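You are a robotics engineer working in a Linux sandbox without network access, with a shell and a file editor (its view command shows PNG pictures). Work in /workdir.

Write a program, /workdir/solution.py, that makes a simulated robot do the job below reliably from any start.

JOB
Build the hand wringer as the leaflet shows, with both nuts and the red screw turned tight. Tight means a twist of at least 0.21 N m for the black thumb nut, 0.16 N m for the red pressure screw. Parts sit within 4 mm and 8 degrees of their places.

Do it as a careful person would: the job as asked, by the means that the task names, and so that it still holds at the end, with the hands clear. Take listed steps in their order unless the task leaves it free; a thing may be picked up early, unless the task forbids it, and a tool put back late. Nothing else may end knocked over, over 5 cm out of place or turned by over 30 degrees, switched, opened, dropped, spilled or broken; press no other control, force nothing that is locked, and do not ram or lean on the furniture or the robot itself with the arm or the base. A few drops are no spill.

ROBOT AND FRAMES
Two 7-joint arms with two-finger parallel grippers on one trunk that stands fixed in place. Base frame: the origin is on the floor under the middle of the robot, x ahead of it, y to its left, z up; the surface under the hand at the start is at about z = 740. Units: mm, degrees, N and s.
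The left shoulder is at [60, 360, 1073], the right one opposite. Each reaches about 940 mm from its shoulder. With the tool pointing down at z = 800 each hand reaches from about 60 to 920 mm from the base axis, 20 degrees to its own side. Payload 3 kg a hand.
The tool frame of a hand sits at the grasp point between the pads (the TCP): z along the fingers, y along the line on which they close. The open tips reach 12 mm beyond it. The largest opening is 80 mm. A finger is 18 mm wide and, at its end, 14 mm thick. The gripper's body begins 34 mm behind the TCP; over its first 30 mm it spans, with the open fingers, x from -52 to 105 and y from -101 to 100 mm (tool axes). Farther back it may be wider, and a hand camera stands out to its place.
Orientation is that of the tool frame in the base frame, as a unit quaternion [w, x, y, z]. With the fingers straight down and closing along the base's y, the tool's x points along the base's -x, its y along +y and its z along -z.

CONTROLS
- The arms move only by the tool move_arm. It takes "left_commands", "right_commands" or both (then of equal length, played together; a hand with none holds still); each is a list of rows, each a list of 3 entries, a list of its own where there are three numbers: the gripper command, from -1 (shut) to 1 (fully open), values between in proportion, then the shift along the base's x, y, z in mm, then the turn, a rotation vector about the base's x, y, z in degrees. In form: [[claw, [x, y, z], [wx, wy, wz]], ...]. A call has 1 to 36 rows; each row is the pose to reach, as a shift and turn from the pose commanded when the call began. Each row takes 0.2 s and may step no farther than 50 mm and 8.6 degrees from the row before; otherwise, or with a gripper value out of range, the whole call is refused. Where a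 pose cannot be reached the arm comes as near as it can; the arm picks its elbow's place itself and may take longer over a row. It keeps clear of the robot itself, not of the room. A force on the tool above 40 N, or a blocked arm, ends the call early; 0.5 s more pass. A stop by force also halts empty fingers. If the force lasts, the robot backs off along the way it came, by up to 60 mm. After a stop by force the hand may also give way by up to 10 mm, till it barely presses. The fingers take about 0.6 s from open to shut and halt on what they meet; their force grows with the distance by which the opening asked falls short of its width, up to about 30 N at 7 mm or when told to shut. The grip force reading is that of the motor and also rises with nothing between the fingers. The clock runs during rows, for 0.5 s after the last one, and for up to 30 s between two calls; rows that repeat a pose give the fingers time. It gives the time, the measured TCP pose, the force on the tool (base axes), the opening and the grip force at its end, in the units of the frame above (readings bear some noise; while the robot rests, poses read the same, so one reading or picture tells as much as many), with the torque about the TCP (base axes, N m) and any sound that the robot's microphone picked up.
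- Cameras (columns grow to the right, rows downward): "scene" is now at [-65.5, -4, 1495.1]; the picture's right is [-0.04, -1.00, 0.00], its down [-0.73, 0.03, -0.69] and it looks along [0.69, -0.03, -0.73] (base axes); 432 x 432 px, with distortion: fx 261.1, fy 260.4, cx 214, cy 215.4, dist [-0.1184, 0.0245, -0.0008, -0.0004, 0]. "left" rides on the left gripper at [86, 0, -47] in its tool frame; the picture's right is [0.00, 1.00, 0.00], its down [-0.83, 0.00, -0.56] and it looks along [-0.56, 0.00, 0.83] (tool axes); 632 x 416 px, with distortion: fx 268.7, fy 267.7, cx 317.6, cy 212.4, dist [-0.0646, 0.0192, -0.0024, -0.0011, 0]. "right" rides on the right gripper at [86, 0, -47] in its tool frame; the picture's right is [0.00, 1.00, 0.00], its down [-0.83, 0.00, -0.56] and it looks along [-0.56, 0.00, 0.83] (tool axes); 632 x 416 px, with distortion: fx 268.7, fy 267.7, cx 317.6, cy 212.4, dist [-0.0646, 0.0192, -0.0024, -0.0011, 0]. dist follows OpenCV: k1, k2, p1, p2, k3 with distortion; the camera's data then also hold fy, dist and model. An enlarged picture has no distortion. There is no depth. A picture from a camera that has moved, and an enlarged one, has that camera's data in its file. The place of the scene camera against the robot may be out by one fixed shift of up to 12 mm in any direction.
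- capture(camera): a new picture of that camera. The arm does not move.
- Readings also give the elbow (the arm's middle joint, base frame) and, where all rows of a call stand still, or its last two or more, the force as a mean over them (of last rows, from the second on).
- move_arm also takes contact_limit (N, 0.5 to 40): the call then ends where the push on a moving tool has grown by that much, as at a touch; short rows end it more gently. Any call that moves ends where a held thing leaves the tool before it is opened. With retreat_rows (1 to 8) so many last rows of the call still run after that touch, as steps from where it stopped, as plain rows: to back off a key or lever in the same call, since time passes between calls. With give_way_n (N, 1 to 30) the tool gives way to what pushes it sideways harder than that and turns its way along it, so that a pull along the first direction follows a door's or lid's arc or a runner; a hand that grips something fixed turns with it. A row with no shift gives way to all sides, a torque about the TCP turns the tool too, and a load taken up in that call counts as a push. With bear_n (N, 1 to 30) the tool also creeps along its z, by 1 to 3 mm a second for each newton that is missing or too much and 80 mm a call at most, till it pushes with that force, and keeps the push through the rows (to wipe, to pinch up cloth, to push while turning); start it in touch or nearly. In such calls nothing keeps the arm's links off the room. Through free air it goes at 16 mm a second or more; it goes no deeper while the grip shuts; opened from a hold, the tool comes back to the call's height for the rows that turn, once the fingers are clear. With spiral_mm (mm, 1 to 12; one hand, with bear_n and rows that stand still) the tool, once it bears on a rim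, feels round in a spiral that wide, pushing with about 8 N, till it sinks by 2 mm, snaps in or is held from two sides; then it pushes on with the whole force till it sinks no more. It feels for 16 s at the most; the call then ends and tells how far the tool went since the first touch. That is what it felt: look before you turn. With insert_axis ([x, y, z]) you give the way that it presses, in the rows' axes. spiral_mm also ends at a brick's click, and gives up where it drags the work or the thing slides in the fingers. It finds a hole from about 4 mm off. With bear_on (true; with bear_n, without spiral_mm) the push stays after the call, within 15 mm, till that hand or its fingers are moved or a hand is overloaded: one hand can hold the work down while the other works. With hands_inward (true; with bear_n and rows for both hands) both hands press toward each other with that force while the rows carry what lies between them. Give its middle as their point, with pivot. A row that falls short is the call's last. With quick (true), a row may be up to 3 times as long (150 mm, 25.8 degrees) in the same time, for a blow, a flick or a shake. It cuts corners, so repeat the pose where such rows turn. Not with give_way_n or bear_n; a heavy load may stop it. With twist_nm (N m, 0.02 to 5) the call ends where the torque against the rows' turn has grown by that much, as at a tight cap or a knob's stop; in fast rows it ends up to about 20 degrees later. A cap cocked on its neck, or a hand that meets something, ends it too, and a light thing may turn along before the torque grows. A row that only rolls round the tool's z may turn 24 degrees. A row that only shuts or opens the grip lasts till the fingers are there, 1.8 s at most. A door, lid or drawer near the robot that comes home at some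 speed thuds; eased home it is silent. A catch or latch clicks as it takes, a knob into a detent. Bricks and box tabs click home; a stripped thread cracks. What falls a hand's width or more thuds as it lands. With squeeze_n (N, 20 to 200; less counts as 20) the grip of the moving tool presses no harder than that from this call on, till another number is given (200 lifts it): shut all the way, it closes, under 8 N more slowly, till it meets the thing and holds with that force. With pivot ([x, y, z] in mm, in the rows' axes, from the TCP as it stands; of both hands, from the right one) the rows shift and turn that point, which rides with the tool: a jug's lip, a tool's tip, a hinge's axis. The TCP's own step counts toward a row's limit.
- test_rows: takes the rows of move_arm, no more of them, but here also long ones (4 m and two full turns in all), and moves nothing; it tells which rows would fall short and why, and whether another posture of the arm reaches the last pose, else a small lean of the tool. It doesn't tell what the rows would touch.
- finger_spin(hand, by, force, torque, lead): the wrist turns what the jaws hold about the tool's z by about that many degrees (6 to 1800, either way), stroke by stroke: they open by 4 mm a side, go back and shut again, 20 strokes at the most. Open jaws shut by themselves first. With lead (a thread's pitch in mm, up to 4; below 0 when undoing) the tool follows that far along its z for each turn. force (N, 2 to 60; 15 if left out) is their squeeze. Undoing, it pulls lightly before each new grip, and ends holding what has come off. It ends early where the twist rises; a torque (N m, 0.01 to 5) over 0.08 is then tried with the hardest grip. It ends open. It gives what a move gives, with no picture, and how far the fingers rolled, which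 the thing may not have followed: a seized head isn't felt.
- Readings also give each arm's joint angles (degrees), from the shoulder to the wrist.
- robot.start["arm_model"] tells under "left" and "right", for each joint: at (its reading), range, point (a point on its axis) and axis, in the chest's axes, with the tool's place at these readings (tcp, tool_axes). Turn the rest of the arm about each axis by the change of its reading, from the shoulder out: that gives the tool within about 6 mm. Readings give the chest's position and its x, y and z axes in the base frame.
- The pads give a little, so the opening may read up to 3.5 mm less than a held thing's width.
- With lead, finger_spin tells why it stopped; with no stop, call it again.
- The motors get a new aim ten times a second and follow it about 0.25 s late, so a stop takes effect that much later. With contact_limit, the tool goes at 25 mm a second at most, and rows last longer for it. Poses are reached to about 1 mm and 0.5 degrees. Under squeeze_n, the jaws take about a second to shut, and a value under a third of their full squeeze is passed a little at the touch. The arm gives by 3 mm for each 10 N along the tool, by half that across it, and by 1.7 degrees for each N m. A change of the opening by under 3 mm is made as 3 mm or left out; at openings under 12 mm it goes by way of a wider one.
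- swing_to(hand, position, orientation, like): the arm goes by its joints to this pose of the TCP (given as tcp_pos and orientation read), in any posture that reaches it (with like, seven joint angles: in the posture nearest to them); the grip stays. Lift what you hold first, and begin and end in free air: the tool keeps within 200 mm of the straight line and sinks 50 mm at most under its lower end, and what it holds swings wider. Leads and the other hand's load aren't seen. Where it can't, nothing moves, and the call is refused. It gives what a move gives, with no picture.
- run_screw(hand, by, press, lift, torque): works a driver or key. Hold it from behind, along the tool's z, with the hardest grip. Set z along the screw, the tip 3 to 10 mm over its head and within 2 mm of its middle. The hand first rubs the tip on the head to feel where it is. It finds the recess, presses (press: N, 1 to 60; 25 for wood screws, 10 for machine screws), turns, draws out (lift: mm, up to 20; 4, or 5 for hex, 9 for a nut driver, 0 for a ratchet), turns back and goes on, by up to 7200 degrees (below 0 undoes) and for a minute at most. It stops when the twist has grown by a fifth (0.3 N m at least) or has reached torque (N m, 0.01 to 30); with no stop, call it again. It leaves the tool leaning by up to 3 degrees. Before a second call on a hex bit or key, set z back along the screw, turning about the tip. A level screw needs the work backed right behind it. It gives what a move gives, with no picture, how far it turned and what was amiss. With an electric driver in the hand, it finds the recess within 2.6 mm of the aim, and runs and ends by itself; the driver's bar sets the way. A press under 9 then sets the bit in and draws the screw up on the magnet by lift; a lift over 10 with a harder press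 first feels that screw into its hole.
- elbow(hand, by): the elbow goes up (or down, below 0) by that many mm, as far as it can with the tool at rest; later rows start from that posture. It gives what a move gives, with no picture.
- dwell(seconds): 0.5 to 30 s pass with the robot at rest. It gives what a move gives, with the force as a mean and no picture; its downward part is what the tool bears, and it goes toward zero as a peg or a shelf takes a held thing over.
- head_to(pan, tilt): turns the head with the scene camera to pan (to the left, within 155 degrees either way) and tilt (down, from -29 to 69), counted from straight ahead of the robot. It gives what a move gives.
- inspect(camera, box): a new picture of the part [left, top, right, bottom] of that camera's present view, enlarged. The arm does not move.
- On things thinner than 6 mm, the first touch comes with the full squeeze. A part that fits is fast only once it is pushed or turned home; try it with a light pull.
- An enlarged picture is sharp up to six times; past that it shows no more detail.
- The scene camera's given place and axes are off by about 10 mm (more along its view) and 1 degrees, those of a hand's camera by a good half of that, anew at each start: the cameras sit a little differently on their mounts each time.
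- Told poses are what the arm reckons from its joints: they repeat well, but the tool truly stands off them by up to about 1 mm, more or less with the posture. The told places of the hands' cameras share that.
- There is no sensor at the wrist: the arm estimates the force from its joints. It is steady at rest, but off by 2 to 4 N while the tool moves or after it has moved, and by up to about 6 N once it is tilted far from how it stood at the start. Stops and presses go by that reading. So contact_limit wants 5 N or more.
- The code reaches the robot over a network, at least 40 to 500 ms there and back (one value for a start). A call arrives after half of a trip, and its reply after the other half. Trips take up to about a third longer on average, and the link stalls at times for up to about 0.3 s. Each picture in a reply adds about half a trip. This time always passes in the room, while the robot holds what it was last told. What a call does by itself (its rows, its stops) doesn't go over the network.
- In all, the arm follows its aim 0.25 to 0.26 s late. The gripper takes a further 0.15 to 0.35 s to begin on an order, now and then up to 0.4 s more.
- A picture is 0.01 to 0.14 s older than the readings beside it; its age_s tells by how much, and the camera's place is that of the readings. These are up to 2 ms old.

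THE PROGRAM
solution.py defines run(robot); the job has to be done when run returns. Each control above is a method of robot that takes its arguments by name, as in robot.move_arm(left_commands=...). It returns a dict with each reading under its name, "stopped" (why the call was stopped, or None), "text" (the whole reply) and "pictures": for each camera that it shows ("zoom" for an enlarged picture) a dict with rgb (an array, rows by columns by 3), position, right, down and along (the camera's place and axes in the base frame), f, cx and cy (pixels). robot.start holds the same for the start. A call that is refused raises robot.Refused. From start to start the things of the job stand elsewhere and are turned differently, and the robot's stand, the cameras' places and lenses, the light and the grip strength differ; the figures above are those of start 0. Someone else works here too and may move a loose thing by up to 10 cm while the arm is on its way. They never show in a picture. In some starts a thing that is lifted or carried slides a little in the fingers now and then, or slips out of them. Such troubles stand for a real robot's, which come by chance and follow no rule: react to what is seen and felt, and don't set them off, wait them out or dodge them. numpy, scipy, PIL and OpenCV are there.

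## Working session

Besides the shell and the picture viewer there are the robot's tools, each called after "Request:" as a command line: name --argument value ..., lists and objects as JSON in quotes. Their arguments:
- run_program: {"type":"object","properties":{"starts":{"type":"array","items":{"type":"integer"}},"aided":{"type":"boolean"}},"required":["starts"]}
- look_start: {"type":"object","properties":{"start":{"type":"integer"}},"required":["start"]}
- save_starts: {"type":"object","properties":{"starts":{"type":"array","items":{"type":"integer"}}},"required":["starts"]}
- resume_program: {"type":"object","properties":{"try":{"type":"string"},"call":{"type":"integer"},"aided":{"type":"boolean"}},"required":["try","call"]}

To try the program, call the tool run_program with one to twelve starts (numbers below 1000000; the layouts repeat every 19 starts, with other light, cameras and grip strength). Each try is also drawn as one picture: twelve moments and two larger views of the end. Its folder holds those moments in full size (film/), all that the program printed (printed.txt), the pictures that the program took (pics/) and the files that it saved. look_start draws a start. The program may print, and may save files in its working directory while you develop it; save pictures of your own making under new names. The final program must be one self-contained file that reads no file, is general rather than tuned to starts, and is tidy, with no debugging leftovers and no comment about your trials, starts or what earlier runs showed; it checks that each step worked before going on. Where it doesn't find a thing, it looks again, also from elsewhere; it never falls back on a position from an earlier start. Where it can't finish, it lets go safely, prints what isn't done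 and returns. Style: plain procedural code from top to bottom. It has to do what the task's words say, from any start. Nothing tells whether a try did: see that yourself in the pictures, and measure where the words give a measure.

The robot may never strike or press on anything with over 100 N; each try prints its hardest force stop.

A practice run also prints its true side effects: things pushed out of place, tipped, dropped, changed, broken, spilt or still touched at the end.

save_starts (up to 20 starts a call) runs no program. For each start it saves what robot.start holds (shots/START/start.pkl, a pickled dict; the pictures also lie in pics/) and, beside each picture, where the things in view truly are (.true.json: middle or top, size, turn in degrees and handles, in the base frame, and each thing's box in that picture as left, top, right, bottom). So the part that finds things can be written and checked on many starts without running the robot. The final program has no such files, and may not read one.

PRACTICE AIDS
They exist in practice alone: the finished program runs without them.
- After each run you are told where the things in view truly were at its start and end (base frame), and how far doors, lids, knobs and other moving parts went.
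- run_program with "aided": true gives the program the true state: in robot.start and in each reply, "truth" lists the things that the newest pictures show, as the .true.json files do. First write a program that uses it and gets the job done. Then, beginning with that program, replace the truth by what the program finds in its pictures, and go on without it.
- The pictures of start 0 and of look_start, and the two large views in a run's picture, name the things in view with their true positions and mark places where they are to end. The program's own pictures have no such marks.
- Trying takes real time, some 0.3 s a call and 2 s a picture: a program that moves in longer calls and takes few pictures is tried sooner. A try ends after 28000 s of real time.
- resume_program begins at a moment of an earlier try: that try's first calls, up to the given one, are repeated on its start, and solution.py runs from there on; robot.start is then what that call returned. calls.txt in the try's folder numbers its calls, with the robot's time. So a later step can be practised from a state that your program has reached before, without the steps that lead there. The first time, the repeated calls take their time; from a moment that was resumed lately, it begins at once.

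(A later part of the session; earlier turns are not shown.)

```bash
cd /workdir && cat src/a_geometry.py src/b_models.py src/c_vision.py
```

```text
"""Builds the hand wringer with two arms.

Every thing is modelled as a few convex solids and located by fitting its outline to pictures.
Each part is looked at, picked up, measured again over the frame, eased into its place and checked.
Units are mm and degrees; a pose is a 4 x 4 matrix.
"""
from contextlib import suppress
from itertools import product
from types import SimpleNamespace as Record

import cv2
import numpy as np
from scipy import linalg, ndimage
from scipy.spatial import ConvexHull
from scipy.spatial.transform import Rotation

# ---------------------------------------------------------------- poses

X, Y, Z = np.eye(3)
inverse = np.linalg.inv
norm = np.linalg.norm


def shift(x=0.0, y=0.0, z=0.0):
    pose = np.eye(4)
    pose[:3, 3] = x, y, z
    return pose


def turn(vector):
    pose = np.eye(4)
    pose[:3, :3] = cv2.Rodrigues(np.radians(np.asarray(vector, float)))[0]
    return pose


def turn_about(point, vector):
    return shift(*point) @ turn(vector) @ shift(*-point)


def twist(vector):
    return shift(*vector[:3]) @ turn(vector[3:])


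def turn_vector(pose):
    return Rotation.from_matrix(pose[..., :3, :3]).as_rotvec(degrees=True)


def apply(pose, points):
    return np.asarray(points, float) @ pose[:3, :3].T + pose[:3, 3]


def unit(vectors):
    return vectors / (norm(vectors, axis=-1, keepdims=True) + 1e-12)


def dot(a, b):
    return (a * b).sum(-1)


def angle(a, b):
    return np.degrees(np.arccos(np.clip(dot(unit(a), unit(b)), -1, 1)))


def swing(a, b):
    """The smallest rotation vector that takes direction a to direction b."""
    return unit(np.cross(a, b)) * angle(a, b)


# ---------------------------------------------------------------- solids

GREEN, RED, WOOD, BRASS, WHITE, BLACK, STEEL, BLUE, HOLE, MIRROR, ROBOT, ROOM = range(12)


def solid(corners, colour, bevel=0.0):
    """A convex solid: its corners, its face planes and points along its edges."""
    hull = ConvexHull(np.asarray(corners, float))
    normals, edges = hull.equations[:, :3], []
    for face, k in product(range(len(normals)), range(3)):
        other = hull.neighbors[face, k]
        if other > face and normals[face] @ normals[other] < 0.9999:
            a, b = hull.points[hull.simplices[face, [k - 1, k - 2]]]
            count = int(norm(b - a) / 1.5) + 1
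            along = (np.arange(count)[:, None] + 0.5) / count
            shared = [*unit(b - a), *normals[face], *normals[other], norm(b - a) / count, bevel]
            edges.append(np.hstack([a + along * (b - a), np.tile(shared, (count, 1))]))
    return Record(corners=hull.points[hull.vertices], planes=np.unique(hull.equations.round(5), axis=0),
                  edges=np.vstack(edges), colour=colour)


def prism(outline, span, colour, bevel=0.0, axis='z'):
    """A convex outline in (x, y) drawn out along z, or one in (x, z) drawn out along y."""
    corners = np.array([(a, b, c) for a, b in outline for c in span], float)
    return solid(corners if axis == 'z' else corners[:, [0, 2, 1]], colour, bevel)


def box(xs, ys, zs, colour, bevel=0.0):
    return solid(list(product(xs, ys, zs)), colour, bevel)


def circle(radius, a=0.0, b=0.0):
    count = 12 if radius < 8 else 20
    steps = np.arange(count) * 2 * np.pi / count
    return np.column_stack([np.cos(steps), np.sin(steps)]) * radius * (1 + 1.65 / count ** 2) + (a, b)


def rounded(half_x, half_y, radius):
    return np.vstack([circle(radius, a * (half_x - radius), b * (half_y - radius)) for a in (1, -1) for b in (1, -1)])


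def shape(solids):
    corners = np.vstack([s.corners for s in solids])
    low, high = corners.min(0), corners.max(0)
    return Record(solids=solids, corners=corners, low=low, high=high, middle=(low + high) / 2,
                  planes=np.vstack([s.planes for s in solids]), colours=np.array([s.colour for s in solids]),
                  starts=np.cumsum([0] + [len(s.planes) for s in solids[:-1]]),
                  edges=np.vstack([s.edges for s in solids]),
                  edge_solid=np.repeat(np.arange(len(solids)), [len(s.edges) for s in solids]))


def middle(body):
    return apply(body.pose, body.shape.middle)


def corners(body):
    return apply(body.pose, body.shape.corners)


def cast(eye, rays, bodies):
    """What each ray from the eye meets first: how far off, which body, which of its solids, what colour."""
    depth = np.full(len(rays), 1e4)
    owner, piece, colour = np.full(len(rays), -1), np.full(len(rays), -1), np.full(len(rays), ROOM)
    for number, body in enumerate(bodies):
        form, start = body.shape, (eye - body.pose[:3, 3]) @ body.pose[:3, :3]
        way = rays @ body.pose[:3, :3] + 1e-9
        low, high = (form.low - start) / way, (form.high - start) / way
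        near = np.flatnonzero(np.minimum(low, high).max(1) < np.maximum(low, high).min(1))
        if len(near) == 0:
            continue
        slope = way[near] @ form.planes[:, :3].T + 1e-12
        reach = -(form.planes[:, :3] @ start + form.planes[:, 3]) / slope
        enter = np.maximum.reduceat(np.where(slope < 0, reach, -1e5), form.starts, axis=1)
        leave = np.minimum.reduceat(np.where(slope > 0, reach, 1e5), form.starts, axis=1)
        enter[(enter > leave) | (enter < 35)] = 1e5
        first = enter.min(1) < depth[near]
        hit = near[first]
        depth[hit], owner[hit], piece[hit] = enter.min(1)[first], number, enter.argmin(1)[first]
        colour[hit] = form.colours[piece[hit]]
    return Record(depth=depth, owner=owner, piece=piece, colour=colour)


# ---------------------------------------------------------------- the kit
# The frame's origin lies under its middle on the board, with y along the rollers and the label towards -x.
# Each part is drawn the way it sits in the finished wringer.

TABLE_HEIGHT, BOARD_HEIGHT = 740, 9


def frame_shape():
    solids = [prism(rounded(69.7, 144.7, 12), (4, 10.6), GREEN, 1.6), box((-64, -44), (-45, 45), (10.5, 10.8), WHITE)]
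    for end in (1, -1):
        plate = (121.2 * end, 132.8 * end)
        solids += [prism([(-54, 10.6), (54, 10.6), (29.5, 50), (-29.5, 50)], plate, GREEN, 0.8, 'y'),
                   box((-29.4, 29.4), plate, (50, 72), GREEN, 0.8),
                   prism(circle(2.85, 22.3 * end, 127 * end), (195.2, 222), STEEL, 0.8)]
        for side in (1, -1):
            outlines = [[(14.9, 50), (29.6, 50), (29.6, 195.2), (17.5, 195.2), (14.9, 192.2)],
                        [(6.6, 72), (14.9, 72), (14.9, 125.3), (6.6, 121.2)],
                        [(29.6, 66.5), (79.7, 77.5), (79.7, 84.6), (29.6, 84.6)]]
            solids += [prism(np.multiply(outline, (side, 1)), plate, GREEN, 0.8, 'y') for outline in outlines]
            solids.append(prism(circle(3.7, 62 * side, 127 * end), (84.6, 98.6), STEEL, 1.2))
    return shape(solids)


def board_shape():
    strips = [((-249, 119), (440, 448.5)), ((-249, 119), (-488.5, -480)), ((-150, -30), (242, 250)),
              ((-133, -125), (-45, 75)), *product([(-180, -170), (-20, -10)], [(285, 427), (-374, -234)])]
    return shape([box((-250, 120), (-490, 450), (-BOARD_HEIGHT, 0), BLUE)] + [box(xs, ys, (0, 6), WOOD) for xs, ys in strips])


def roller_shape(crank):
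    solids = [prism(circle(21), (-98, 98), WHITE, 1, 'y'),
              prism(circle(5.7), (-151 if crank else -137, 137), STEEL, 0, 'y'),
              prism(circle(10), (136.2, 140.8), STEEL, 0.5, 'y'), prism(circle(10), (-140.8, -136.2), STEEL, 0.5, 'y')]
    if crank:
        solids += [prism(np.vstack([circle(8.5), circle(8, 0, -55)]), (-155.5, -150.6), GREEN, 0.3, 'y'),
                   prism(circle(8.8, 0, -55), (-214.6, -155.5), RED, 0.7, 'y')]
    return shape(solids)


def gutter_shape():
    return shape([prism(rounded(27.6, 104.2, 7), (22.5, 24), STEEL), prism(rounded(27, 103.6, 7), (0, 22.5), MIRROR)])


def apron_shape():
    holes = [prism(circle(5.3, 0, y), (0.5, 8.7), HOLE) for y in (127, -127)]
    return shape([prism(rounded(24.9, 139.7, 6), (0.6, 8.6), WOOD, 0.5)] + holes)


def block_shape():
    ears = [box((12 * a, 20.7 * a), (6.6 * b, 10.9 * b), (0, 20), BRASS, 0.5) for a in (1, -1) for b in (1, -1)]
    return shape([box((-14, 14), (-6.7, 6.7), (0, 20), BRASS, 0.3), prism(circle(6.3), (20, 30), BRASS, 2.4)] + ears)


def spring_shape():
    return shape([prism(circle(10.6), (0.3, 23.7), RED, 0.8), prism(circle(7.6), (0.2, 23.8), HOLE)])


def beam_shape():
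    return shape([box((-21, 21), (-120, 120), (0, 13), BLACK, 0.4), box((-13.5, 13.5), (-138, 138), (0, 13), BLACK, 0.4)])


def bar_shape():
    holes = [prism(circle(4.3, 22.3 * end, 127 * end), (-0.1, 16.1), HOLE) for end in (1, -1)]
    holes.append(prism(circle(4.2), (-0.1, 22.1), HOLE))
    return shape([prism(rounded(29.2, 142.5, 6), (0, 16), GREEN, 0.7), prism(circle(12), (16, 22), BRASS, 0.5)] + holes)


def nut_shape():
    return shape([prism(circle(13.7), (4.2, 14.8), BLACK, 0.3), prism(circle(8.4), (0.2, 4.2), BLACK),
                  prism(circle(3.4), (0.1, 14.9), HOLE)])


def screw_shape():
    lobes = [(7, 13 * np.cos(a), 13 * np.sin(a)) for a in np.radians([0, 60, 120])] + [(17.6, 0, 0)]
    levels = [(47, 2.2), (49.6, 0), (60.4, 0), (63, 2.2)]
    knob = [solid([(x, y, z) for z, cut in levels for end in (1, -1) for x, y in circle(radius - cut, a * end, b * end)], RED)
            for radius, a, b in lobes]
    return shape(knob + [prism(circle(3.6), (0, 47), STEEL, 1)])


def holder_shape():
    return shape([prism(rounded(25, 25, 4), (0, 40), WOOD, 0.5), prism(circle(5.2), (0.1, 40.1), HOLE)])


def leaflet_shape(half_width):
    return shape([prism([(-5, 0), (150, 268), (200, 268), (200, 0)], (-half_width, half_width), ROOM, 0, 'y')])


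# ---------------------------------------------------------------- the robot's hand, in its tool frame

def skin(form, spacing):
    """Points spread over the surface of a shape, closer together along its sharp edges."""
    sharp = form.edges[dot(form.edges[:, 6:9], form.edges[:, 9:12]) < 0.5, :3]
    points = [form.corners, form.edges[:, :3]]
    for piece in form.solids:
        spans = zip(piece.corners.min(0), piece.corners.max(0))
        grid = np.array(list(product(*[np.linspace(a, b, int((b - a) / spacing) + 2) for a, b in spans])))
        depth = (grid @ piece.planes[:, :3].T + piece.planes[:, 3]).max(1)
        points.append(grid[(depth < 0.01) & (depth > -spacing)])
    return np.vstack([some[np.unique((some / size).round(), axis=0, return_index=True)[1]]
                      for some, size in ((np.vstack(points), spacing), (sharp, spacing / 3))])


FINGER = shape([box((-9, 9), (0, 14), (-6, 12), ROBOT),
                solid([*product((-9, 9), (6, 14), [-6]), *product((-10.5, 10.5), (15, 26), (-24, -34))], ROBOT)])
PALM = shape([solid([*product((-18, 18), (-101, 101), [-34]), *product((-21, 21), (-101, 101), [-100])], ROBOT),
              box((-52, -30), (-16, 16), (-80, -45), ROBOT), box((72, 108), (-17, 17), (-84, -46), ROBOT),
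              solid([*product([20], (-8, 8), (-88, -102)), *product([80], (-8, 8), (-62, -76))], ROBOT),
              prism(circle(46), (-265, -100), ROBOT), box((-35, 35), (-90, 90), (-140, -105), ROBOT)])
# The forearm is drawn from the wrist joint, with x towards the elbow and y towards the robot's middle.
FOREARM = shape([solid([(x, y, z) for x, z in circle(56) for y in (-55, 130)]
                       + [(x, y, z) for x, z in circle(58, 330) for y in (-60, 65)], ROBOT)])
# The room round the hand that the forearm's end may take up, whatever the posture.
SWEEP = shape([prism(circle(200), (-265, -150), ROBOT)])
FINGER_SKIN, PALM_SKIN, FOREARM_SKIN, SWEEP_SKIN = skin(FINGER, 4), skin(PALM, 11), skin(FOREARM, 22), skin(SWEEP, 30)


# ---------------------------------------------------------------- fitting outlines to pictures

# Mean and spread of log(red / green) and log(blue / green) for each colour, after white balance.
HUES = np.array([(-0.62, -0.25, 0.24, 0.12), (1.05, 0.02, 0.4, 0.14), (0.2, -0.31, 0.07, 0.1), (0.22, -0.7, 0.16, 0.22),
                 (0.0, 0.0, 0.06, 0.05), (-0.055, 0.11, 0.06, 0.06), (-0.05, 0.08, 0.09, 0.08), (-0.27, 0.23, 0.06, 0.06),
                 (0, 0, 9, 9)] + [(-0.02, 0.04, 0.1, 0.1)] * 3)


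def hue(rgb):
    logs = np.log(rgb + 8)
    return logs[..., ::2] - logs[..., 1:2]


def likeness(rgb, colour):
    """From 0 to 1: how well pixels match a colour, whatever their brightness."""
    darkness = 8 / (rgb.mean(-1, keepdims=True) + 8)
    wanted = HUES[colour]
    off = (hue(rgb) - wanted[..., :2] * (1 - darkness)) / np.hypot(wanted[..., 2:], 0.2 * darkness)
    return 1 / (1 + (dot(off, off) / 3) ** 3)


def project(picture, points):
    local = (points - picture.pose[:3, 3]) @ picture.pose[:3, :3]
    return local[..., :2] / np.maximum(local[..., 2:], 1) * picture.focal + picture.centre


def in_picture(picture, pixels, border=4):
    return ((pixels > border) & (pixels < np.array(picture.rgb.shape[1::-1]) - 1 - border)).all(-1)


def sample(image, pixels):
    return cv2.remap(image, pixels.astype(np.float32), None, cv2.INTER_LINEAR, borderMode=cv2.BORDER_REPLICATE)


def outline(picture, body, bodies, most):
    """Points on the edges of a body that the picture should show, with the way across each edge."""
    eye, axes, edges = picture.pose[:3, 3], body.pose[:3, :3], body.shape.edges
    ray = edges[:, :3] - (eye - body.pose[:3, 3]) @ axes
    front_a, front_b = dot(ray, edges[:, 6:9]) < 0, dot(ray, edges[:, 9:12]) < 0
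    crease = front_a & front_b & (dot(edges[:, 6:9], edges[:, 9:12]) < 0.5)
    chosen = np.flatnonzero((front_a != front_b) | crease)
    chosen = chosen[in_picture(picture, project(picture, apply(body.pose, edges[chosen, :3])))]
    stride = max(1.0, len(chosen) / most)
    chosen = chosen[np.arange(0, len(chosen) - 0.5, stride).astype(int)]
    edges, crease, piece = edges[chosen], crease[chosen], body.shape.edge_solid[chosen]
    across = np.cross(edges[:, 3:6], unit(ray[chosen]))
    length = edges[:, 12] * stride * norm(across, axis=1)
    across = unit(across) * np.where(dot(across, edges[:, 6:9] + edges[:, 9:12]) < 0, -1, 1)[:, None]
    cut = edges[:, 13] * np.minimum(dot(across, edges[:, 6:9]), dot(across, edges[:, 9:12])).clip(0)
    cut[dot(edges[:, 6:9], edges[:, 9:12]) > 0.5] = 0
    points, across = apply(body.pose, edges[:, :3]), across @ axes.T
    count = len(points)
    rays = unit(np.vstack([points - 0.3 * across, points + 0.3 * across]) - eye)
    met = cast(eye, rays, [body] + [b for b in bodies if b is not body] + picture.robot)
    colour, behind = met.colour[:count], met.colour[count:]
    own = (met.owner == 0) & (met.piece == np.tile(piece, 2))
    drop = met.depth[count:] - norm(points - eye, axis=1)
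    keep = own[:count] & np.where(crease, own[count:] | (colour != behind), (drop > 3) | (colour != behind))
    keep &= (drop > -3) & (colour != MIRROR)
    return Record(points=(points - cut[:, None] * across)[keep], across=across[keep], length=length[keep],
                  colour=colour[keep], behind=behind[keep])


def find_edges(picture, line, reach):
    """Adds to each outline point the three likeliest edges within reach: their offsets in mm and their merits."""
    local = line.across @ picture.pose[:3, :2]
    line.pixel = (line.points - picture.pose[:3, 3]) @ picture.pose[:3, 2] * norm(local, axis=1) / picture.focal
    level = int(np.clip(np.ceil(np.log2(reach / np.median(line.pixel) / 22)), 0, len(picture.levels) - 1))
    step = 2.0 ** level
    half = int(np.clip(reach / np.median(line.pixel) / step, 3, 40)) + 3
    normal = unit(local) * step
    grid = project(picture, line.points)[:, None] + np.arange(-half, half + 1)[:, None] * normal[:, None]
    sideways = (normal[:, ::-1] * (1, -1))[:, None]
    profile = sum(sample(picture.levels[level], (grid + k * sideways) / step) for k in (-1.5, 0, 1.5)) / 3
    slope = ndimage.gaussian_filter1d(profile, 1.0, axis=1, order=1)
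    profile = ndimage.gaussian_filter1d(profile, 0.7, axis=1)
    tint = slope - unit(profile) * dot(slope, unit(profile))[..., None]
    strength = np.sqrt(dot(slope, slope) + 8 * dot(tint, tint))
    before, peak, after = strength[:, 2:-4], strength[:, 3:-3], strength[:, 4:-2]
    inner, outer, colour = profile[:, :-6], profile[:, 6:], line.colour[:, None]
    contrast = (peak / (profile[:, 3:-3].mean(2) + 40) / 0.04) ** 2
    merit = contrast / (1 + contrast) * (peak >= before) * (peak > after) * (0.05 + 0.95 * likeness(inner, colour))
    distinct = norm(HUES[line.colour, :2] - HUES[line.behind, :2], axis=1) > 0.22
    merit *= 1 - 0.9 * likeness(outer, colour) * (distinct & (line.colour != HOLE))[:, None]
    darker = (line.colour == HOLE) | ((line.colour == BLACK) & np.isin(line.behind, (ROOM, WOOD, WHITE)))
    merit[darker[:, None] & (inner.sum(2) > outer.sum(2))] *= 0.2
    place = np.arange(3 - half, half - 2) + (0.5 * (after - before) / np.maximum(2 * peak - before - after, 1e-6)).clip(-1, 1)
    best = np.argsort(-merit * (1 - 0.4 * (place / half) ** 2), axis=1)[:, :3]
    line.offsets = np.take_along_axis(place, best, 1) * step * line.pixel[:, None]
    line.merits = np.take_along_axis(merit, best, 1)
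    line.weight = line.length / np.maximum(4, 10 * line.pixel) * np.where(line.colour == line.behind, 0.25, 1)
    line.noise = np.hypot(0.25, 0.5 * line.pixel)


def leverage(line, axes):
    """How far each outline point moves across its edge for a shift (mm) and a turn (degrees) in these axes."""
    across = line.across @ axes[:3, :3]
    return np.hstack([across, np.radians(np.cross((line.points - axes[:3, 3]) @ axes[:3, :3], across))])


def freedom(things, spread, axes=None):
    """Lets bodies or pictures move together in a fit, by about this spread in the given axes or their own."""
    members = [(thing, np.eye(4) if axes is None else inverse(thing.pose) @ axes) for thing in things]
    return Record(members=members, spread=np.repeat(spread, 6 // len(spread)))


def fit(pictures, targets, bodies, freedoms, reaches, most=400):
    """Moves what is free until the outlines of the targets lie on the edges in the pictures."""
    stiffness = np.concatenate([free.spread for free in freedoms]) ** -2.0
    total = np.zeros(len(stiffness))
    for reach in reaches:
        lines, rows = [], []
        for picture, body in product(pictures, targets):
            line = outline(picture, body, bodies, most)
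            if len(line.points) < 5:
                continue
            find_edges(picture, line, reach)
            block = np.zeros((len(line.points), len(freedoms), 6))
            for k, free in enumerate(freedoms):
                for thing, axes in free.members:
                    if thing is body or thing is picture:
                        block[:, k] = leverage(line, thing.pose @ axes) * (1 if thing is body else -1)
            lines.append(line)
            rows.append(block.reshape(len(block), -1))
        if not lines:
            break
        rows = np.vstack(rows)
        offsets, merits, weight, noise = (np.concatenate([getattr(line, name) for line in lines])
                                          for name in ('offsets', 'merits', 'weight', 'noise'))
        change = np.zeros(len(total))
        for share in (0.6, 0.6, 0.45, 0.35, 0.25, 0.2, 0.15, 0.15):
            width = np.hypot(noise, share * reach)[:, None]
            belief = merits ** 2 * np.exp(-0.5 * ((offsets - (rows @ change)[:, None]) / width) ** 2)
            belief *= (weight / np.hypot(noise, 0.1 * reach) ** 2 / (belief.sum(1) + 0.15))[:, None]
            change = np.linalg.solve((rows.T * belief.sum(1)) @ rows + np.diag(stiffness),
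                                     rows.T @ dot(belief, offsets) - stiffness * total)
        total += change
        for free, part in zip(freedoms, change.reshape(-1, 6)):
            for thing, axes in free.members:
                thing.pose = thing.pose @ axes @ twist(part) @ inverse(axes)


def support(pictures, body, bodies):
    """The share of a body's outline that the pictures confirm, in the direction where it is least."""
    seen, expected = np.zeros((3, 3)), np.zeros((3, 3))
    for picture in pictures:
        line = outline(picture, body, bodies, 500)
        if len(line.points) >= 5:
            find_edges(picture, line, 2)
            found = (line.merits * (np.abs(line.offsets) < 2.5 * line.noise[:, None])).max(1)
            seen += (line.across.T * line.weight * np.minimum(1, 2 * found)) @ line.across
            expected += (line.across.T * line.weight) @ line.across
    if np.trace(expected) < 2:
        return 0.0
    return linalg.eigvalsh(seen + 0.03 * np.trace(seen) * np.eye(3), expected + 0.03 * np.trace(expected) * np.eye(3))[0]


def camera_pose(data):
    pose = shift(*data['position'])
    pose[:3, :3] = Rotation.from_matrix(np.column_stack([data['right'], data['down'], data['along']])).as_matrix()
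    return pose


def make_picture(data, mount, gain, robot):
    levels = [data['rgb'].astype(np.float32) * np.float32(gain)]
    for _ in range(3):
        levels.append(cv2.pyrDown(levels[-1]))
    return Record(rgb=levels[0], levels=levels, told=camera_pose(data), pose=camera_pose(data) @ mount,
                  focal=data['f'], centre=np.array([data['cx'], data['cy']]), robot=robot)
```

```bash
cd /workdir && cat src/d_search.py src/e_motion.py src/f_parts.py
```

```text
# ---------------------------------------------------------------- searching for a thing

CELL = 2.0


def top_view(form, rest):
    """The colours of a shape that lies this way up, seen from above, one pixel to a cell."""
    half = int(norm(form.high - form.low) / 2 / CELL) + 6
    body = Record(shape=form, pose=rest @ shift(*-form.middle))
    image = np.full((2 * half + 1, 2 * half + 1), ROOM, np.uint8)
    for piece in sorted(form.solids, key=lambda s: apply(body.pose, s.corners)[:, 2].max()):
        pixels = (apply(body.pose, piece.corners)[:, :2] / CELL + half) * 16
        cv2.fillConvexPoly(image, cv2.convexHull(pixels.round().astype(np.int32)), int(piece.colour), shift=4)
    return image


def edge_field(image, softness):
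    """Two channels that hold the doubled direction of the edges, as long as the edges are strong."""
    image = image.reshape(*image.shape[:2], -1)
    gy, gx = (ndimage.gaussian_filter(image, (0.7, 0.7, 0), order=order) for order in ((1, 0, 0), (0, 1, 0)))
    return np.dstack([dot(gx, gx) - dot(gy, gy), 2 * dot(gx, gy)]) / (dot(gx, gx) + dot(gy, gy) + softness ** 2)[..., None]


def guesses(pictures, form, rest, centre, radius, floor, count):
    """The likeliest poses, with their scores, of a shape that lies this way up on a floor near a centre."""
    view = top_view(form, rest)
    half = len(view) // 2
    lying = rest @ shift(*-form.middle)
    heights = apply(lying, form.corners)[:, 2]
    main = apply(lying, form.solids[0].corners)[:, 2]
    level = floor - heights.min() + 0.3 * main.min() + 0.7 * main.max()
    steps = np.arange(-int(radius / CELL) - half, int(radius / CELL) + half + 1) * CELL
    grid = np.dstack([*np.meshgrid(centre[0] + steps, centre[1] + steps), np.full((len(steps),) * 2, level)])
    shares = np.bincount(view.ravel())[:HOLE]
    colours = np.argsort(-shares)[:2]
    ground, views = np.zeros((len(steps), len(steps), 4), np.float32), np.zeros((len(steps), len(steps), 1), np.float32)
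    for picture in pictures:
        pixels = project(picture, grid)
        zoom = int(np.clip(np.log2(CELL * picture.focal / norm(picture.pose[:3, 3] - grid.mean((0, 1)))), 0, 3))
        rgb = sample(picture.levels[zoom], pixels / 2 ** zoom)
        shown = in_picture(picture, pixels)[..., None]
        ground += shown * np.dstack([likeness(rgb, colour) for colour in colours] + [edge_field(np.log(rgb + 25), 0.07)])
        views += shown
    ground /= np.maximum(views, 1)
    inside = (view != ROOM).astype(np.float32)
    ring = cv2.dilate(inside, np.ones((11, 11))) - cv2.dilate(inside, np.ones((5, 5)))
    rim = cv2.GaussianBlur(edge_field(inside, 0.2), (0, 0), 0.8)
    layers = [((view == c) / max(shares[c], 1) - 0.5 * ring / ring.sum()) * shares[c] ** 0.5 / (shares[colours] ** 0.5).sum()
              for c in colours]
    template = np.dstack(layers + [rim / norm(rim, axis=2).sum()]).astype(np.float32)
    best = np.full((len(steps) - 2 * half,) * 2, -9.0)
    yaws = np.zeros(best.shape)
    for yaw in np.arange(0, 360, 3 if half > 40 else 15):
        turned = cv2.warpAffine(template, cv2.getRotationMatrix2D((half, half), -float(yaw), 1), view.shape)
        turned[..., 2:] = turned[..., 2:] @ turn(2 * yaw * Z)[:2, :2].T
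        score = cv2.matchTemplate(ground, turned, cv2.TM_CCORR)
        yaws[score > best] = yaw
        best = np.maximum(best, score)
    peaks = sorted(np.argwhere(best == ndimage.maximum_filter(best, 13)), key=lambda at: -best[tuple(at)])[:count]
    return [(best[row, column], shift(*grid[row + half, column + half, :2], floor - heights.min())
             @ turn(yaws[row, column] * Z) @ lying) for row, column in peaks]


def probes(body):
    """About a hundred points inside a body, half of them just under its edges."""
    form = body.shape
    chosen = np.arange(0, len(form.edges), len(form.edges) // 100 + 1)
    centres = np.array([piece.corners.mean(0) for piece in form.solids])[form.edge_solid[chosen]]
    return apply(body.pose, centres + (form.edges[chosen, :3] - centres) * np.resize([0.87, 0.4], (len(chosen), 1)))


def gaps(points, body):
    """About how far each point lies outside each solid of a body."""
    planes = body.shape.planes @ inverse(body.pose)
    return np.maximum.reduceat(points @ planes[:, :3].T + planes[:, 3], body.shape.starts, axis=1)


def overlap(body, others, depth=0.0):
    """The share of a body that would lie this deep inside other bodies."""
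    points = probes(body)
    inside = np.zeros(len(points), bool)
    for other in others:
        outside, holes = gaps(points, other), (other.shape.colours == HOLE) & (other.shape is not body.shape)
        inside |= (outside < -depth).any(1) & ~(outside[:, holes] < 2).any(1)
    return inside.mean()


def floats(body, others):
    """Whether a body would touch nothing."""
    points = apply(body.pose, body.shape.edges[::3, :3])
    return min(points[:, 2].min() - TABLE_HEIGHT, *(gaps(points, other).min() for other in others)) > 3


def refine(pictures, part, others, pose, reaches, level=False):
    """Fits a part from a first guess, if level then without tilting it; gives a score and the pose."""
    trial = Record(shape=part.shape, pose=pose)
    free = freedom([trial], (3, 3, 3, 0.01, 0.01, 8), shift(*middle(trial))) if level else freedom([trial], part.spread)
    fit(pictures, [trial], others, [free], reaches, 300)
    return support(pictures, trial, others) - overlap(trial, others, 1.5) - 0.15 * (part.small and floats(trial, others)), trial.pose


def settled(part, pose):
    """The pose tilted to the nearest way up in which the part can lie."""
    ups = [(rest @ same)[2, :3] for rest in part.rests + part.leans for same in part.alike]
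    up = pose[:3, :3] @ max(ups, key=pose[2, :3].dot)
    return turn_about(apply(pose, part.shape.middle), swing(up, Z)) @ pose


def best_of(results):
    return max(results, key=lambda result: result[0], default=(0.0, None))


def search(pictures, part, others, centre, radius, floor):
    """The best score and pose for a part near a centre."""
    found = [guess for rest in part.rests + part.leans for guess in guesses(pictures, part.shape, rest, centre, radius, floor, 6)]
    trials = [min((Record(shape=part.shape, pose=shift(z=rise) @ pose) for rise in (-BOARD_HEIGHT, 0, 6)),
                  key=lambda trial: overlap(trial, others)) for _, pose in sorted(found, key=lambda guess: -guess[0])]
    trials = [trial for trial in trials if overlap(trial, others) < 0.25][:2 + len(found) // 3]
    return best_of(refine(pictures, part, others, trial.pose, (10, 7, 4, 2.5, 1.5)) for trial in trials)


# ---------------------------------------------------------------- reach and clearance

DOWN = turn(180 * Y)
MARGINS = (1.5, 3, 6, 11, 18)
TOUCH = 7


class Unfinished(Exception):
    """The job cannot go on."""


def forearm_poses(arm, wrist, forearm, hinge):
    poses = np.tile(np.eye(4), (len(wrist), 1, 1))
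    poses[:, :3] = np.stack([-forearm, -arm.side * hinge, arm.side * np.cross(forearm, hinge), wrist], axis=2)
    return poses


def posture(arm, tools):
    """For a stack of tool poses, with the elbow up: the forearm's poses and the strain, infinite if out of reach."""
    along = tools[:, :3, 2]
    flange = tools[:, :3, 3] - 207 * along
    forearm = unit(flange - arm.shoulder)
    for _ in range(6):
        ahead = forearm + 0.18 * unit(flange - arm.shoulder)
        ahead = unit(ahead - along * dot(ahead, along)[:, None])
        wrist = flange - 88 * ahead
        span, line = norm(wrist - arm.shoulder, axis=1), unit(wrist - arm.shoulder)
        bend = np.arccos(np.clip((span ** 2 + 392.8 ** 2 - 326.6 ** 2) / (2 * 392.8 * span), -1, 1)) + np.radians(12.1)
        forearm = np.cos(bend)[:, None] * line - np.sin(bend)[:, None] * unit(Z - line * line[:, 2:])
    hinge = np.cross(ahead, along)
    roll = np.degrees(np.arctan2(-arm.side * dot(tools[:, :3, 0], hinge), -dot(tools[:, :3, 0], ahead)))
    roll = (roll + 225) % 360 - 225
    lean = angle(hinge, np.cross(Z, line))
    strain = (span - 660).clip(0) / 30 + np.abs(roll + 45) / 400 + lean / 60 + (lean - 60).clip(0) / 5
    able = (span > 250) & (span < 704) & (roll > -200) & (roll < 108) & (lean < 100) & (dot(forearm, ahead) > 0.1)
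    return forearm_poses(arm, wrist, forearm, hinge), np.where(able, strain, np.inf)


def forearm_now(arm):
    """The forearm's pose as the readings show it."""
    link = arm.tool @ turn(arm.side * arm.joints[6] * Z)
    wrist, hinge = apply(link, (88, 0, -207)), link[:3, 1]
    forearm = apply(turn(12.1 * unit(np.cross(arm.elbow - arm.shoulder, wrist - arm.elbow))), wrist - arm.elbow)
    return forearm_poses(arm, wrist[None], unit(forearm - hinge * dot(forearm, hinge))[None], hinge[None])[0]


def hand_bodies(tool, opening):
    fingers = [Record(shape=FINGER, pose=tool @ turn(a * Z) @ shift(y=opening / 2)) for a in (0, 180)]
    return fingers + [Record(shape=PALM, pose=tool)]


def known(job, *without):
    return [body for body in job.bodies if body.pose is not None and not any(body is other for other in without)]


def terrain(job, *without):
    """Height maps of the table with all things on it, 1 mm to a cell, widened by each of the margins."""
    origin = job.board.pose[:2, 3] - (550, 800)
    heights = np.full((1600, 1100), job.board.pose[2, 3] - BOARD_HEIGHT, np.float32)
    for body in known(job, *without):
        pose = shift(*-origin) @ body.pose
        for piece in body.shape.solids:
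            points, planes = apply(pose, piece.corners), piece.planes @ inverse(pose)
            cells = points[:, :2].round().clip(0, (1099, 1599)).astype(np.int32)
            low, size = cells.min(0), np.ptp(cells, axis=0) + 1
            footprint = cv2.fillConvexPoly(np.zeros(size[::-1], np.uint8), cv2.convexHull(cells - low), 1)
            cells, roof = np.argwhere(footprint.T) + low, planes[planes[:, 2] > 0.05]
            tops = (-(cells @ roof[:, :2].T + roof[:, 3]) / roof[:, 2]).min(1).clip(None, points[:, 2].max())
            heights[cells[:, 1], cells[:, 0]] = np.maximum(heights[cells[:, 1], cells[:, 0]], tops)
    discs = [cv2.getStructuringElement(cv2.MORPH_ELLIPSE, (2 * int(margin) + 1,) * 2) for margin in MARGINS]
    return Record(origin=origin, maps=np.dstack([cv2.dilate(heights, disc) for disc in discs]))


def headroom(land, poses, points):
    """For each pose and each margin: how far the lowest of the points stays above the height map."""
    world = np.float32(poses[:, :3, :3]) @ np.float32(points.T) + np.float32(poses[:, :3, 3:])
    column = (world[:, 0] - land.origin[0] + 0.5).astype(int).clip(0, land.maps.shape[1] - 1)
    row = (world[:, 1] - land.origin[1] + 0.5).astype(int).clip(0, land.maps.shape[0] - 1)
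    return (world[:, 2, :, None] - land.maps[row, column]).min(1)


def stance_cost(land, arm, tools, openings=None):
    """How awkward each tool pose is for the arm; infinite if out of reach or in collision. Without openings
    the fingers are left out."""
    forearms, cost = posture(arm, tools)
    tilt = angle(tools[:, :3, 2], -Z)
    cost = np.where(tilt < 72, cost + tilt / 25, np.inf)
    for pose in arm.balked:
        cost += 5 * np.exp(-norm((tools - pose) / (0.6, 0.6, 0.6, 150), axis=(1, 2)) ** 2)
    able = np.flatnonzero(np.isfinite(cost))
    for some in np.array_split(able, len(able) // 300 + 1):
        clear = headroom(land, tools[some], PALM_SKIN)[:, 1:] > MARGINS[1:]
        clear &= headroom(land, forearms[some], FOREARM_SKIN)[:, -1:] > 8
        for side in (0, 180) if openings is not None else ():
            fingers = tools[some] @ turn(side * Z)
            fingers[:, :3, 3] += fingers[:, :3, 1] * openings[some, None] / 2
            clear &= headroom(land, fingers, FINGER_SKIN)[:, :-1] > 1
        cost[some] += np.array([np.inf, 4, 1.5, 0.4, 0])[clear.sum(1)]
    return cost


def between(arm, start, goal, step):
    """Tool poses from start to goal, turning the way round that the wrist allows."""
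    ends = []
    for pose in (start, goal):
        lean = swing(-Z, pose[:3, 2])
        yaw = arm.side * turn_vector(turn(-lean) @ pose @ DOWN)[2]
        ends.append(np.r_[pose[:3, 3], lean, arm.side * ((yaw + 245) % 360 - 245)])
    change = ends[1] - ends[0]
    count = int(max(norm(change[:3]) / step, (norm(change[3:6]) + abs(change[6])) / 8)) + 1
    stops = [ends[0] + change * k / count for k in range(1, count + 1)]
    return [shift(*stop[:3]) @ turn(stop[3:6]) @ turn(stop[6] * Z) @ DOWN for stop in stops]


def route(land, arm, goal):
    """Tool poses up, across and down towards the goal, as far as they are clear in any posture of the arm;
    None if there is no way."""
    fingers = [apply(turn(a * Z) @ shift(y=y), FINGER.corners) for a in (0, 180) for y in (10, 40)]
    points, step, clearance = np.vstack([PALM_SKIN, SWEEP_SKIN, *fingers]), 45, 14
    if arm.held is not None:
        points, step, clearance = np.vstack([points, apply(arm.hold, skin(arm.held.shape, 12))]), 30, 28
    low = shift(z=max(0, 14 - headroom(land, goal[None], points)[0, -1])) @ goal
    for height in np.arange(max(min(arm.tool[2, 3], low[2, 3]), land.maps[0, 0, 0] + 105), 1200, 12):
        a, b = (shift(z=max(0, height - pose[2, 3])) @ pose for pose in (arm.tool, low))
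        if headroom(land, np.array([a] + between(arm, a, b, 18)), points)[:, -1].min() > clearance:
            legs = [between(arm, c, d, step) + [d] for c, d in ((arm.tool, a), (a, b), (b, low)) if not np.allclose(c, d)]
            return sum(legs, []) + [low]
    return None


# ---------------------------------------------------------------- moving

def read(job, reply):
    for arm in job.arms:
        if arm.name + '_tcp_pos' in reply:
            arm.tool = shift(*reply[arm.name + '_tcp_pos'])
            arm.tool[:3, :3] = Rotation.from_quat(np.roll(reply[arm.name + '_orientation'], -1)).as_matrix()
            arm.gap, arm.moment = reply[arm.name + '_opening'], np.array(reply[arm.name + '_moment'])
            arm.joints, arm.elbow = np.array(reply[arm.name + '_joint angles']), np.array(reply[arm.name + '_elbow'])
            if arm.held is not None:
                arm.held.pose = arm.tool @ arm.hold


def order(job, control, **arguments):
    reply = getattr(job.robot, control)(**arguments)
    read(job, reply)
    return reply


def drive(job, arm, poses, **options):
    """Takes the tool through the poses; tells whether it got through without a stop."""
    for first in range(0, len(poses), 20):
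        some = poses[first:first + 20]
        rows = [[float(arm.opening) / 40 - 1, (pose[:3, 3] - arm.tool[:3, 3]).tolist(),
                 turn_vector(pose @ inverse(arm.tool)).tolist()] for pose in some]
        reply = order(job, 'move_arm', **{arm.name + '_commands': rows}, **options)
        short = inverse(some[-1]) @ arm.tool
        if reply['stopped'] or norm(short[:3, 3]) > 8 or norm(turn_vector(short)) > 4:
            return False
    return True


def slide(job, arm, goal, step, **options):
    return drive(job, arm, between(arm, arm.tool, goal, step), **options)


def feel(job, arm, goal, step=3, via=()):
    """Moves slowly and stops at a touch; tells whether it got there."""
    poses = [arm.tool, *via]
    return drive(job, arm, poses[1:] + between(arm, poses[-1], goal, step), contact_limit=TOUCH)


def set_fingers(job, arm, opening):
    arm.opening = min(opening, 80)
    drive(job, arm, [arm.tool], squeeze_n=150)


def holding(arm):
    return arm.gap > arm.width - 7


def has_room(land, arm, goal):
    """Whether the forearm, as it stands now, stays clear when the tool goes down to the goal."""
    pose = shift(*goal[:3, 3] - arm.tool[:3, 3]) @ forearm_now(arm)
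    return headroom(land, pose[None], FOREARM_SKIN)[0, 2] > 2


def unwind(job, arm):
    """Lifts the hand over everything and swings the arm back into its usual posture."""
    slide(job, arm, shift(z=max(0, 1170 - arm.tool[2, 3])) @ arm.tool, 25)
    if arm.tool[2, 3] > 1030:
        with suppress(job.robot.Refused):
            order(job, 'swing_to', hand=arm.name, position=(arm.park[:3, 3] + 80 * Z).tolist(), like=arm.usual_joints,
                  orientation=np.roll(Rotation.from_matrix(arm.park[:3, :3]).as_quat(), 1).tolist())


def travel(job, arm, goal, further=0):
    """Takes the tool over everything to a goal in free air, with the other arm out of the way; tells whether
    it got there with room to go down so much further."""
    other = job.arms[arm is job.arms[0]]
    if goal is not arm.park and norm(other.tool[:3, 3] - other.park[:3, 3]) > 100:
        travel(job, other, other.park)
    land = terrain(job, arm.held)
    for again in (False, True):
        if again or abs(arm.joints[2]) > 75 or abs(arm.joints[4]) > 110:
            unwind(job, arm)
        poses = route(land, arm, goal)
        if poses is None or not drive(job, arm, poses):
            if arm.held is not None and not holding(arm):
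                return False
            continue
        if abs(dot(arm.elbow - arm.shoulder, unit(np.cross(forearm_now(arm)[:3, 3] - arm.shoulder, Z)))) > 20:
            with suppress(job.robot.Refused):
                order(job, 'elbow', hand=arm.name, by=200)
        if has_room(land, arm, shift(z=-further) @ goal):
            if norm(goal[:3, 3] - arm.tool[:3, 3]) < 3 or feel(job, arm, goal, 10):
                return True
            break
    arm.balked.append(goal)
    return False


# ---------------------------------------------------------------- taking pictures

def photograph(job, camera, points, border=15):
    """An enlarged picture of the points with a border (mm) round them."""
    lens = camera.lens
    carrier = np.eye(4) if camera.arm is None else camera.arm.tool
    local = apply(inverse(carrier @ camera.place @ camera.mount), points)
    flat = (local[:, :2] / local[:, 2:].clip(40)).clip(-1.4, 1.4)
    square = dot(flat, flat)[:, None]
    pixels = flat * (1 + lens['dist'][0] * square + lens['dist'][1] * square ** 2) * lens['f'] + (lens['cx'], lens['cy'])
    size = np.array(lens['rgb'].shape[1::-1])
    border = border * lens['f'] / local[:, 2:].clip(40)
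    low, high = (pixels - border).min(0).clip(0, size), (pixels + border).max(0).clip(0, size)
    half = size * max(((high - low) / size).max(), 1 / 6) / 2
    centre = ((low + high) / 2).clip(half, size - half)
    window = np.r_[centre - half, centre + half].round().astype(int).tolist()
    data = order(job, 'inspect', camera=camera.name, box=window)['pictures']['zoom']
    robot = [body for arm in job.arms for body in hand_bodies(arm.tool, arm.gap) + [Record(shape=FOREARM, pose=forearm_now(arm))]]
    return make_picture(data, camera.mount, camera.gain, robot)


def viewpoint(arm, target, distance, heading, slant):
    """The tool pose that points the hand camera at a target, along a heading and so far off the vertical."""
    place = arm.camera.place
    pose = turn(heading * Z) @ turn((angle(place[:3, 2], Z) - slant) * Y) @ DOWN
    return shift(*(target - apply(pose @ place, distance * Z))) @ pose


def balance_white(job, camera, pictures):
    """Sets the camera's gains so that the board shows its known blue."""
    spots = apply(job.frame.pose, list(product(range(-110, 111, 8), range(-430, 431, 8), [0])))
    spots = [(picture, project(picture, spots)) for picture in pictures]
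    hues = np.vstack([hue(sample(picture.rgb, at[None])[0][in_picture(picture, at)]) for picture, at in spots])
    wanted = found = 0.9 * HUES[BLUE, :2]
    for width in (0.12, 0.1, 0.06, 0.04, 0.03):
        found = np.average(hues, axis=0, weights=np.exp(-dot(hues - found, hues - found) / width ** 2) + 1e-12)
    gain = np.float32(np.insert(np.exp((wanted - found) / 0.9), 1, 1))
    camera.gain = camera.gain * gain
    for picture in pictures:
        for level in picture.levels:
            level *= gain


# ---------------------------------------------------------------- how each part lies, is held and goes in

UPRIGHT, HALF_TURN = np.eye(4), turn(180 * Z)
ALL_ROUND = [turn(a * Z) for a in range(0, 360, 15)]


def grips(bases, width, tilts, depths, cost=0.0, rakes=()):
    """Ways to hold a part. Each base is a tool pose in the part's frame, which is then tilted about the line
    on which the fingers close and drawn back by a depth; the first depth is the best. Where room is short, the
    hand may come down off the middle by one of the rakes, and one finger draws the part in."""
    starts = [(7, 0), (4, 0)] + [(5, rake * side) for rake in rakes for side in (1, -1)]
    return [Record(pose=base @ turn(tilt * Y) @ shift(z=-depth), start=base @ turn(tilt * Y) @ shift(0, rake, -depth),
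                   width=width, opening=min(80, width + 2 * (play + abs(rake))),
                   cost=cost + abs(depth - depths[0]) / 3 + norm(base[:2, 3]) / 15 + (play < 7) + abs(rake) / 8)
            for base, tilt, depth, (play, rake) in product(bases, tilts, depths, starts)]


def across(height, places=(0, 15, -15, 30, -30), rolls=(0,), yaws=(90,)):
    """Bases for holding a long part from above, the fingers closing across it."""
    return [shift(0, y, height) @ turn(roll * Y) @ turn(yaw * Z) @ DOWN for y, roll, yaw in product(places, rolls, yaws)]


CRANK_GRIPS = grips(across(-55, (-195, -203), range(-30, 31, 10), (90, -90)), 17.6, range(-45, 46, 15), (5,))


def kind(name, form, seats, stages, holds, **details):
    """seats: the places in the frame. stages: heights over the seat at which the part is lined up.
    rests, leans: the ways up it can lie by itself and against something. alike: turns that leave it as it is.
    axis: what it is round about. spread: how far its pose may be off a guess. rolls: how else it may be put in.
    drop: how far above the seat it is let go. release: how much the fingers then open. host: the part that takes it.
    pitch, torque: its thread and the least twist that counts as tight."""
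    usual = dict(rests=[UPRIGHT], leans=[], alike=[UPRIGHT, HALF_TURN], axis=None, spread=(6, 6, 3, 2, 0.15, 8),
                 rolls=[], drop=0, release=12, host=None, pitch=0, torque=0)
    return Record(name=name, shape=form, small=form.high[1] < 50, seats=seats, stages=stages, grips=holds, **{**usual, **details})


def kit():
    """The parts in the leaflet's order."""
    small = dict(rests=[UPRIGHT, turn(90 * Y)], alike=ALL_ROUND, axis=Z, spread=(6, 12))
    steep, slight = [*range(-50, 51, 10), -65, 65, -80, 80, -90, 90], (0, 12, -12)
    ends, rakes = (1, -1), (11, 21)
    return [
        kind('drip gutter', gutter_shape(), [shift(z=11.2)], [17], grips(across(24), 56, slight, (-4, 0))),
        kind('crank roller', roller_shape(True), [shift(z=77.8)], [135, 60],
             grips(across(0, (0, -15, -30), [0, 4, -4, 8, -8, *range(-108, 109, 12)], (90, -90)), 42, [0], (3,)),
             rests=[turn(78 * Y), turn(-78 * Y)], alike=[UPRIGHT], axis=Y, spread=(6, 6, 3, 2, 12, 8),
             rolls=range(-80, 81, 20)),
        kind('apron board', apron_shape(), [shift(62 * end, 0, 85) for end in ends], [21],
             grips(across(9), 49.7, slight, (2.5, 5)), release=5),
        kind('plain roller', roller_shape(False), [shift(z=119.8)], [93, 18],
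             grips(across(0, rolls=(0, 10, -10, 20, -20)), 42, slight, (3,)), axis=Y, spread=(6, 6, 3, 2, 0.01, 8)),
        kind('bearing block', block_shape(), [shift(0, -127 * end, 126) for end in ends], [104, 74],
             grips([shift(z=15) @ DOWN], 13.4, (0, 7.5, -7.5), (7,), 0, rakes)
             + grips([shift(z=12) @ DOWN], 13.4, range(-180, 180, 15), (5, 8), 2, rakes)
             + grips([shift(z=11) @ turn(90 * Z) @ DOWN], 41.6, range(-180, 180, 15), (5, 8), 2, rakes[:1]),
             rests=[UPRIGHT, turn(90 * X), turn(90 * Y)], leans=[turn(140 * X), turn(180 * X)], spread=(6, 12), drop=21),
        kind('red spring', spring_shape(), [shift(0, -127 * end, 145.8) for end in ends], [58],
             grips([shift(z=15) @ DOWN], 21.5, (10, -10, 0, 14, -14), (8,))
             + grips([shift(z=13) @ DOWN], 21.5, steep, (5, 8), 1, rakes),
             **dict(small, alike=ALL_ROUND + [pose @ shift(z=24) @ turn(180 * Y) for pose in ALL_ROUND]), drop=5),
        kind('pressure beam', beam_shape(), [shift(z=168.3)], [60, 31], grips(across(13), 42, slight, (-2, 1))),
        kind('top bar', bar_shape(), [shift(z=195.2)], [32], grips(across(16), 59, slight, (-4, -1))),
        kind('thumb nut', nut_shape(), [shift(22.3 * end, 127 * end, 211) for end in ends], [16],
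             grips([shift(z=9.5) @ DOWN], 27.5, steep, (5, 8), 0, rakes)
             + grips([shift(z=12.5) @ DOWN], 27.5, steep, (5, 8), 1.5, rakes)
             + grips([shift(z=z) @ DOWN for z in (5, 2.5)], 27.5, (135, 145, 155, -135, -145, -155), (5, 8), 3, rakes),
             **small, leans=[turn(180 * Y)], drop=5, pitch=1, torque=0.21),
        kind('pressure screw', screw_shape(), [shift(z=182.5)], [41],
             grips([shift(z=55) @ DOWN], 39, range(-135, 136, 15), (3, 7), 0, rakes[:1])
             + grips([shift(z=49) @ DOWN], 39, (75, 90, 105, -75, -90, -105), (3, 7), 2, rakes[:1])
             + grips([shift(0, y, 55) @ turn(90 * Z) @ turn(90 * X) for y in (0, 6, -6, 11, -11)], 16, [0], (18,), 2, rakes),
             **dict(small, rests=[turn(72 * Y)]), leans=[turn(a * Y) for a in (0, 90, 135, 180)],
             drop=8, host='top bar', pitch=2, torque=0.16)]


def nearest(part, goal):
    """The pose that is as good as the goal and closest to how the part is turned now."""
    goal = min((goal @ same for same in part.alike), key=lambda pose: norm(pose[:3, :3] - part.pose[:3, :3]))
    if part.axis is not None:
        goal = goal @ turn(part.axis * dot(part.axis, turn_vector(inverse(goal) @ part.pose)))
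    return goal


def misfit(part, goal):
    """How far a part is from a goal, in mm and in degrees."""
    error = inverse(nearest(part, goal)) @ part.pose
    centre = part.shape.solids[0].corners.mean(0)
    return norm(apply(error, centre) - centre), norm(turn_vector(error))
```

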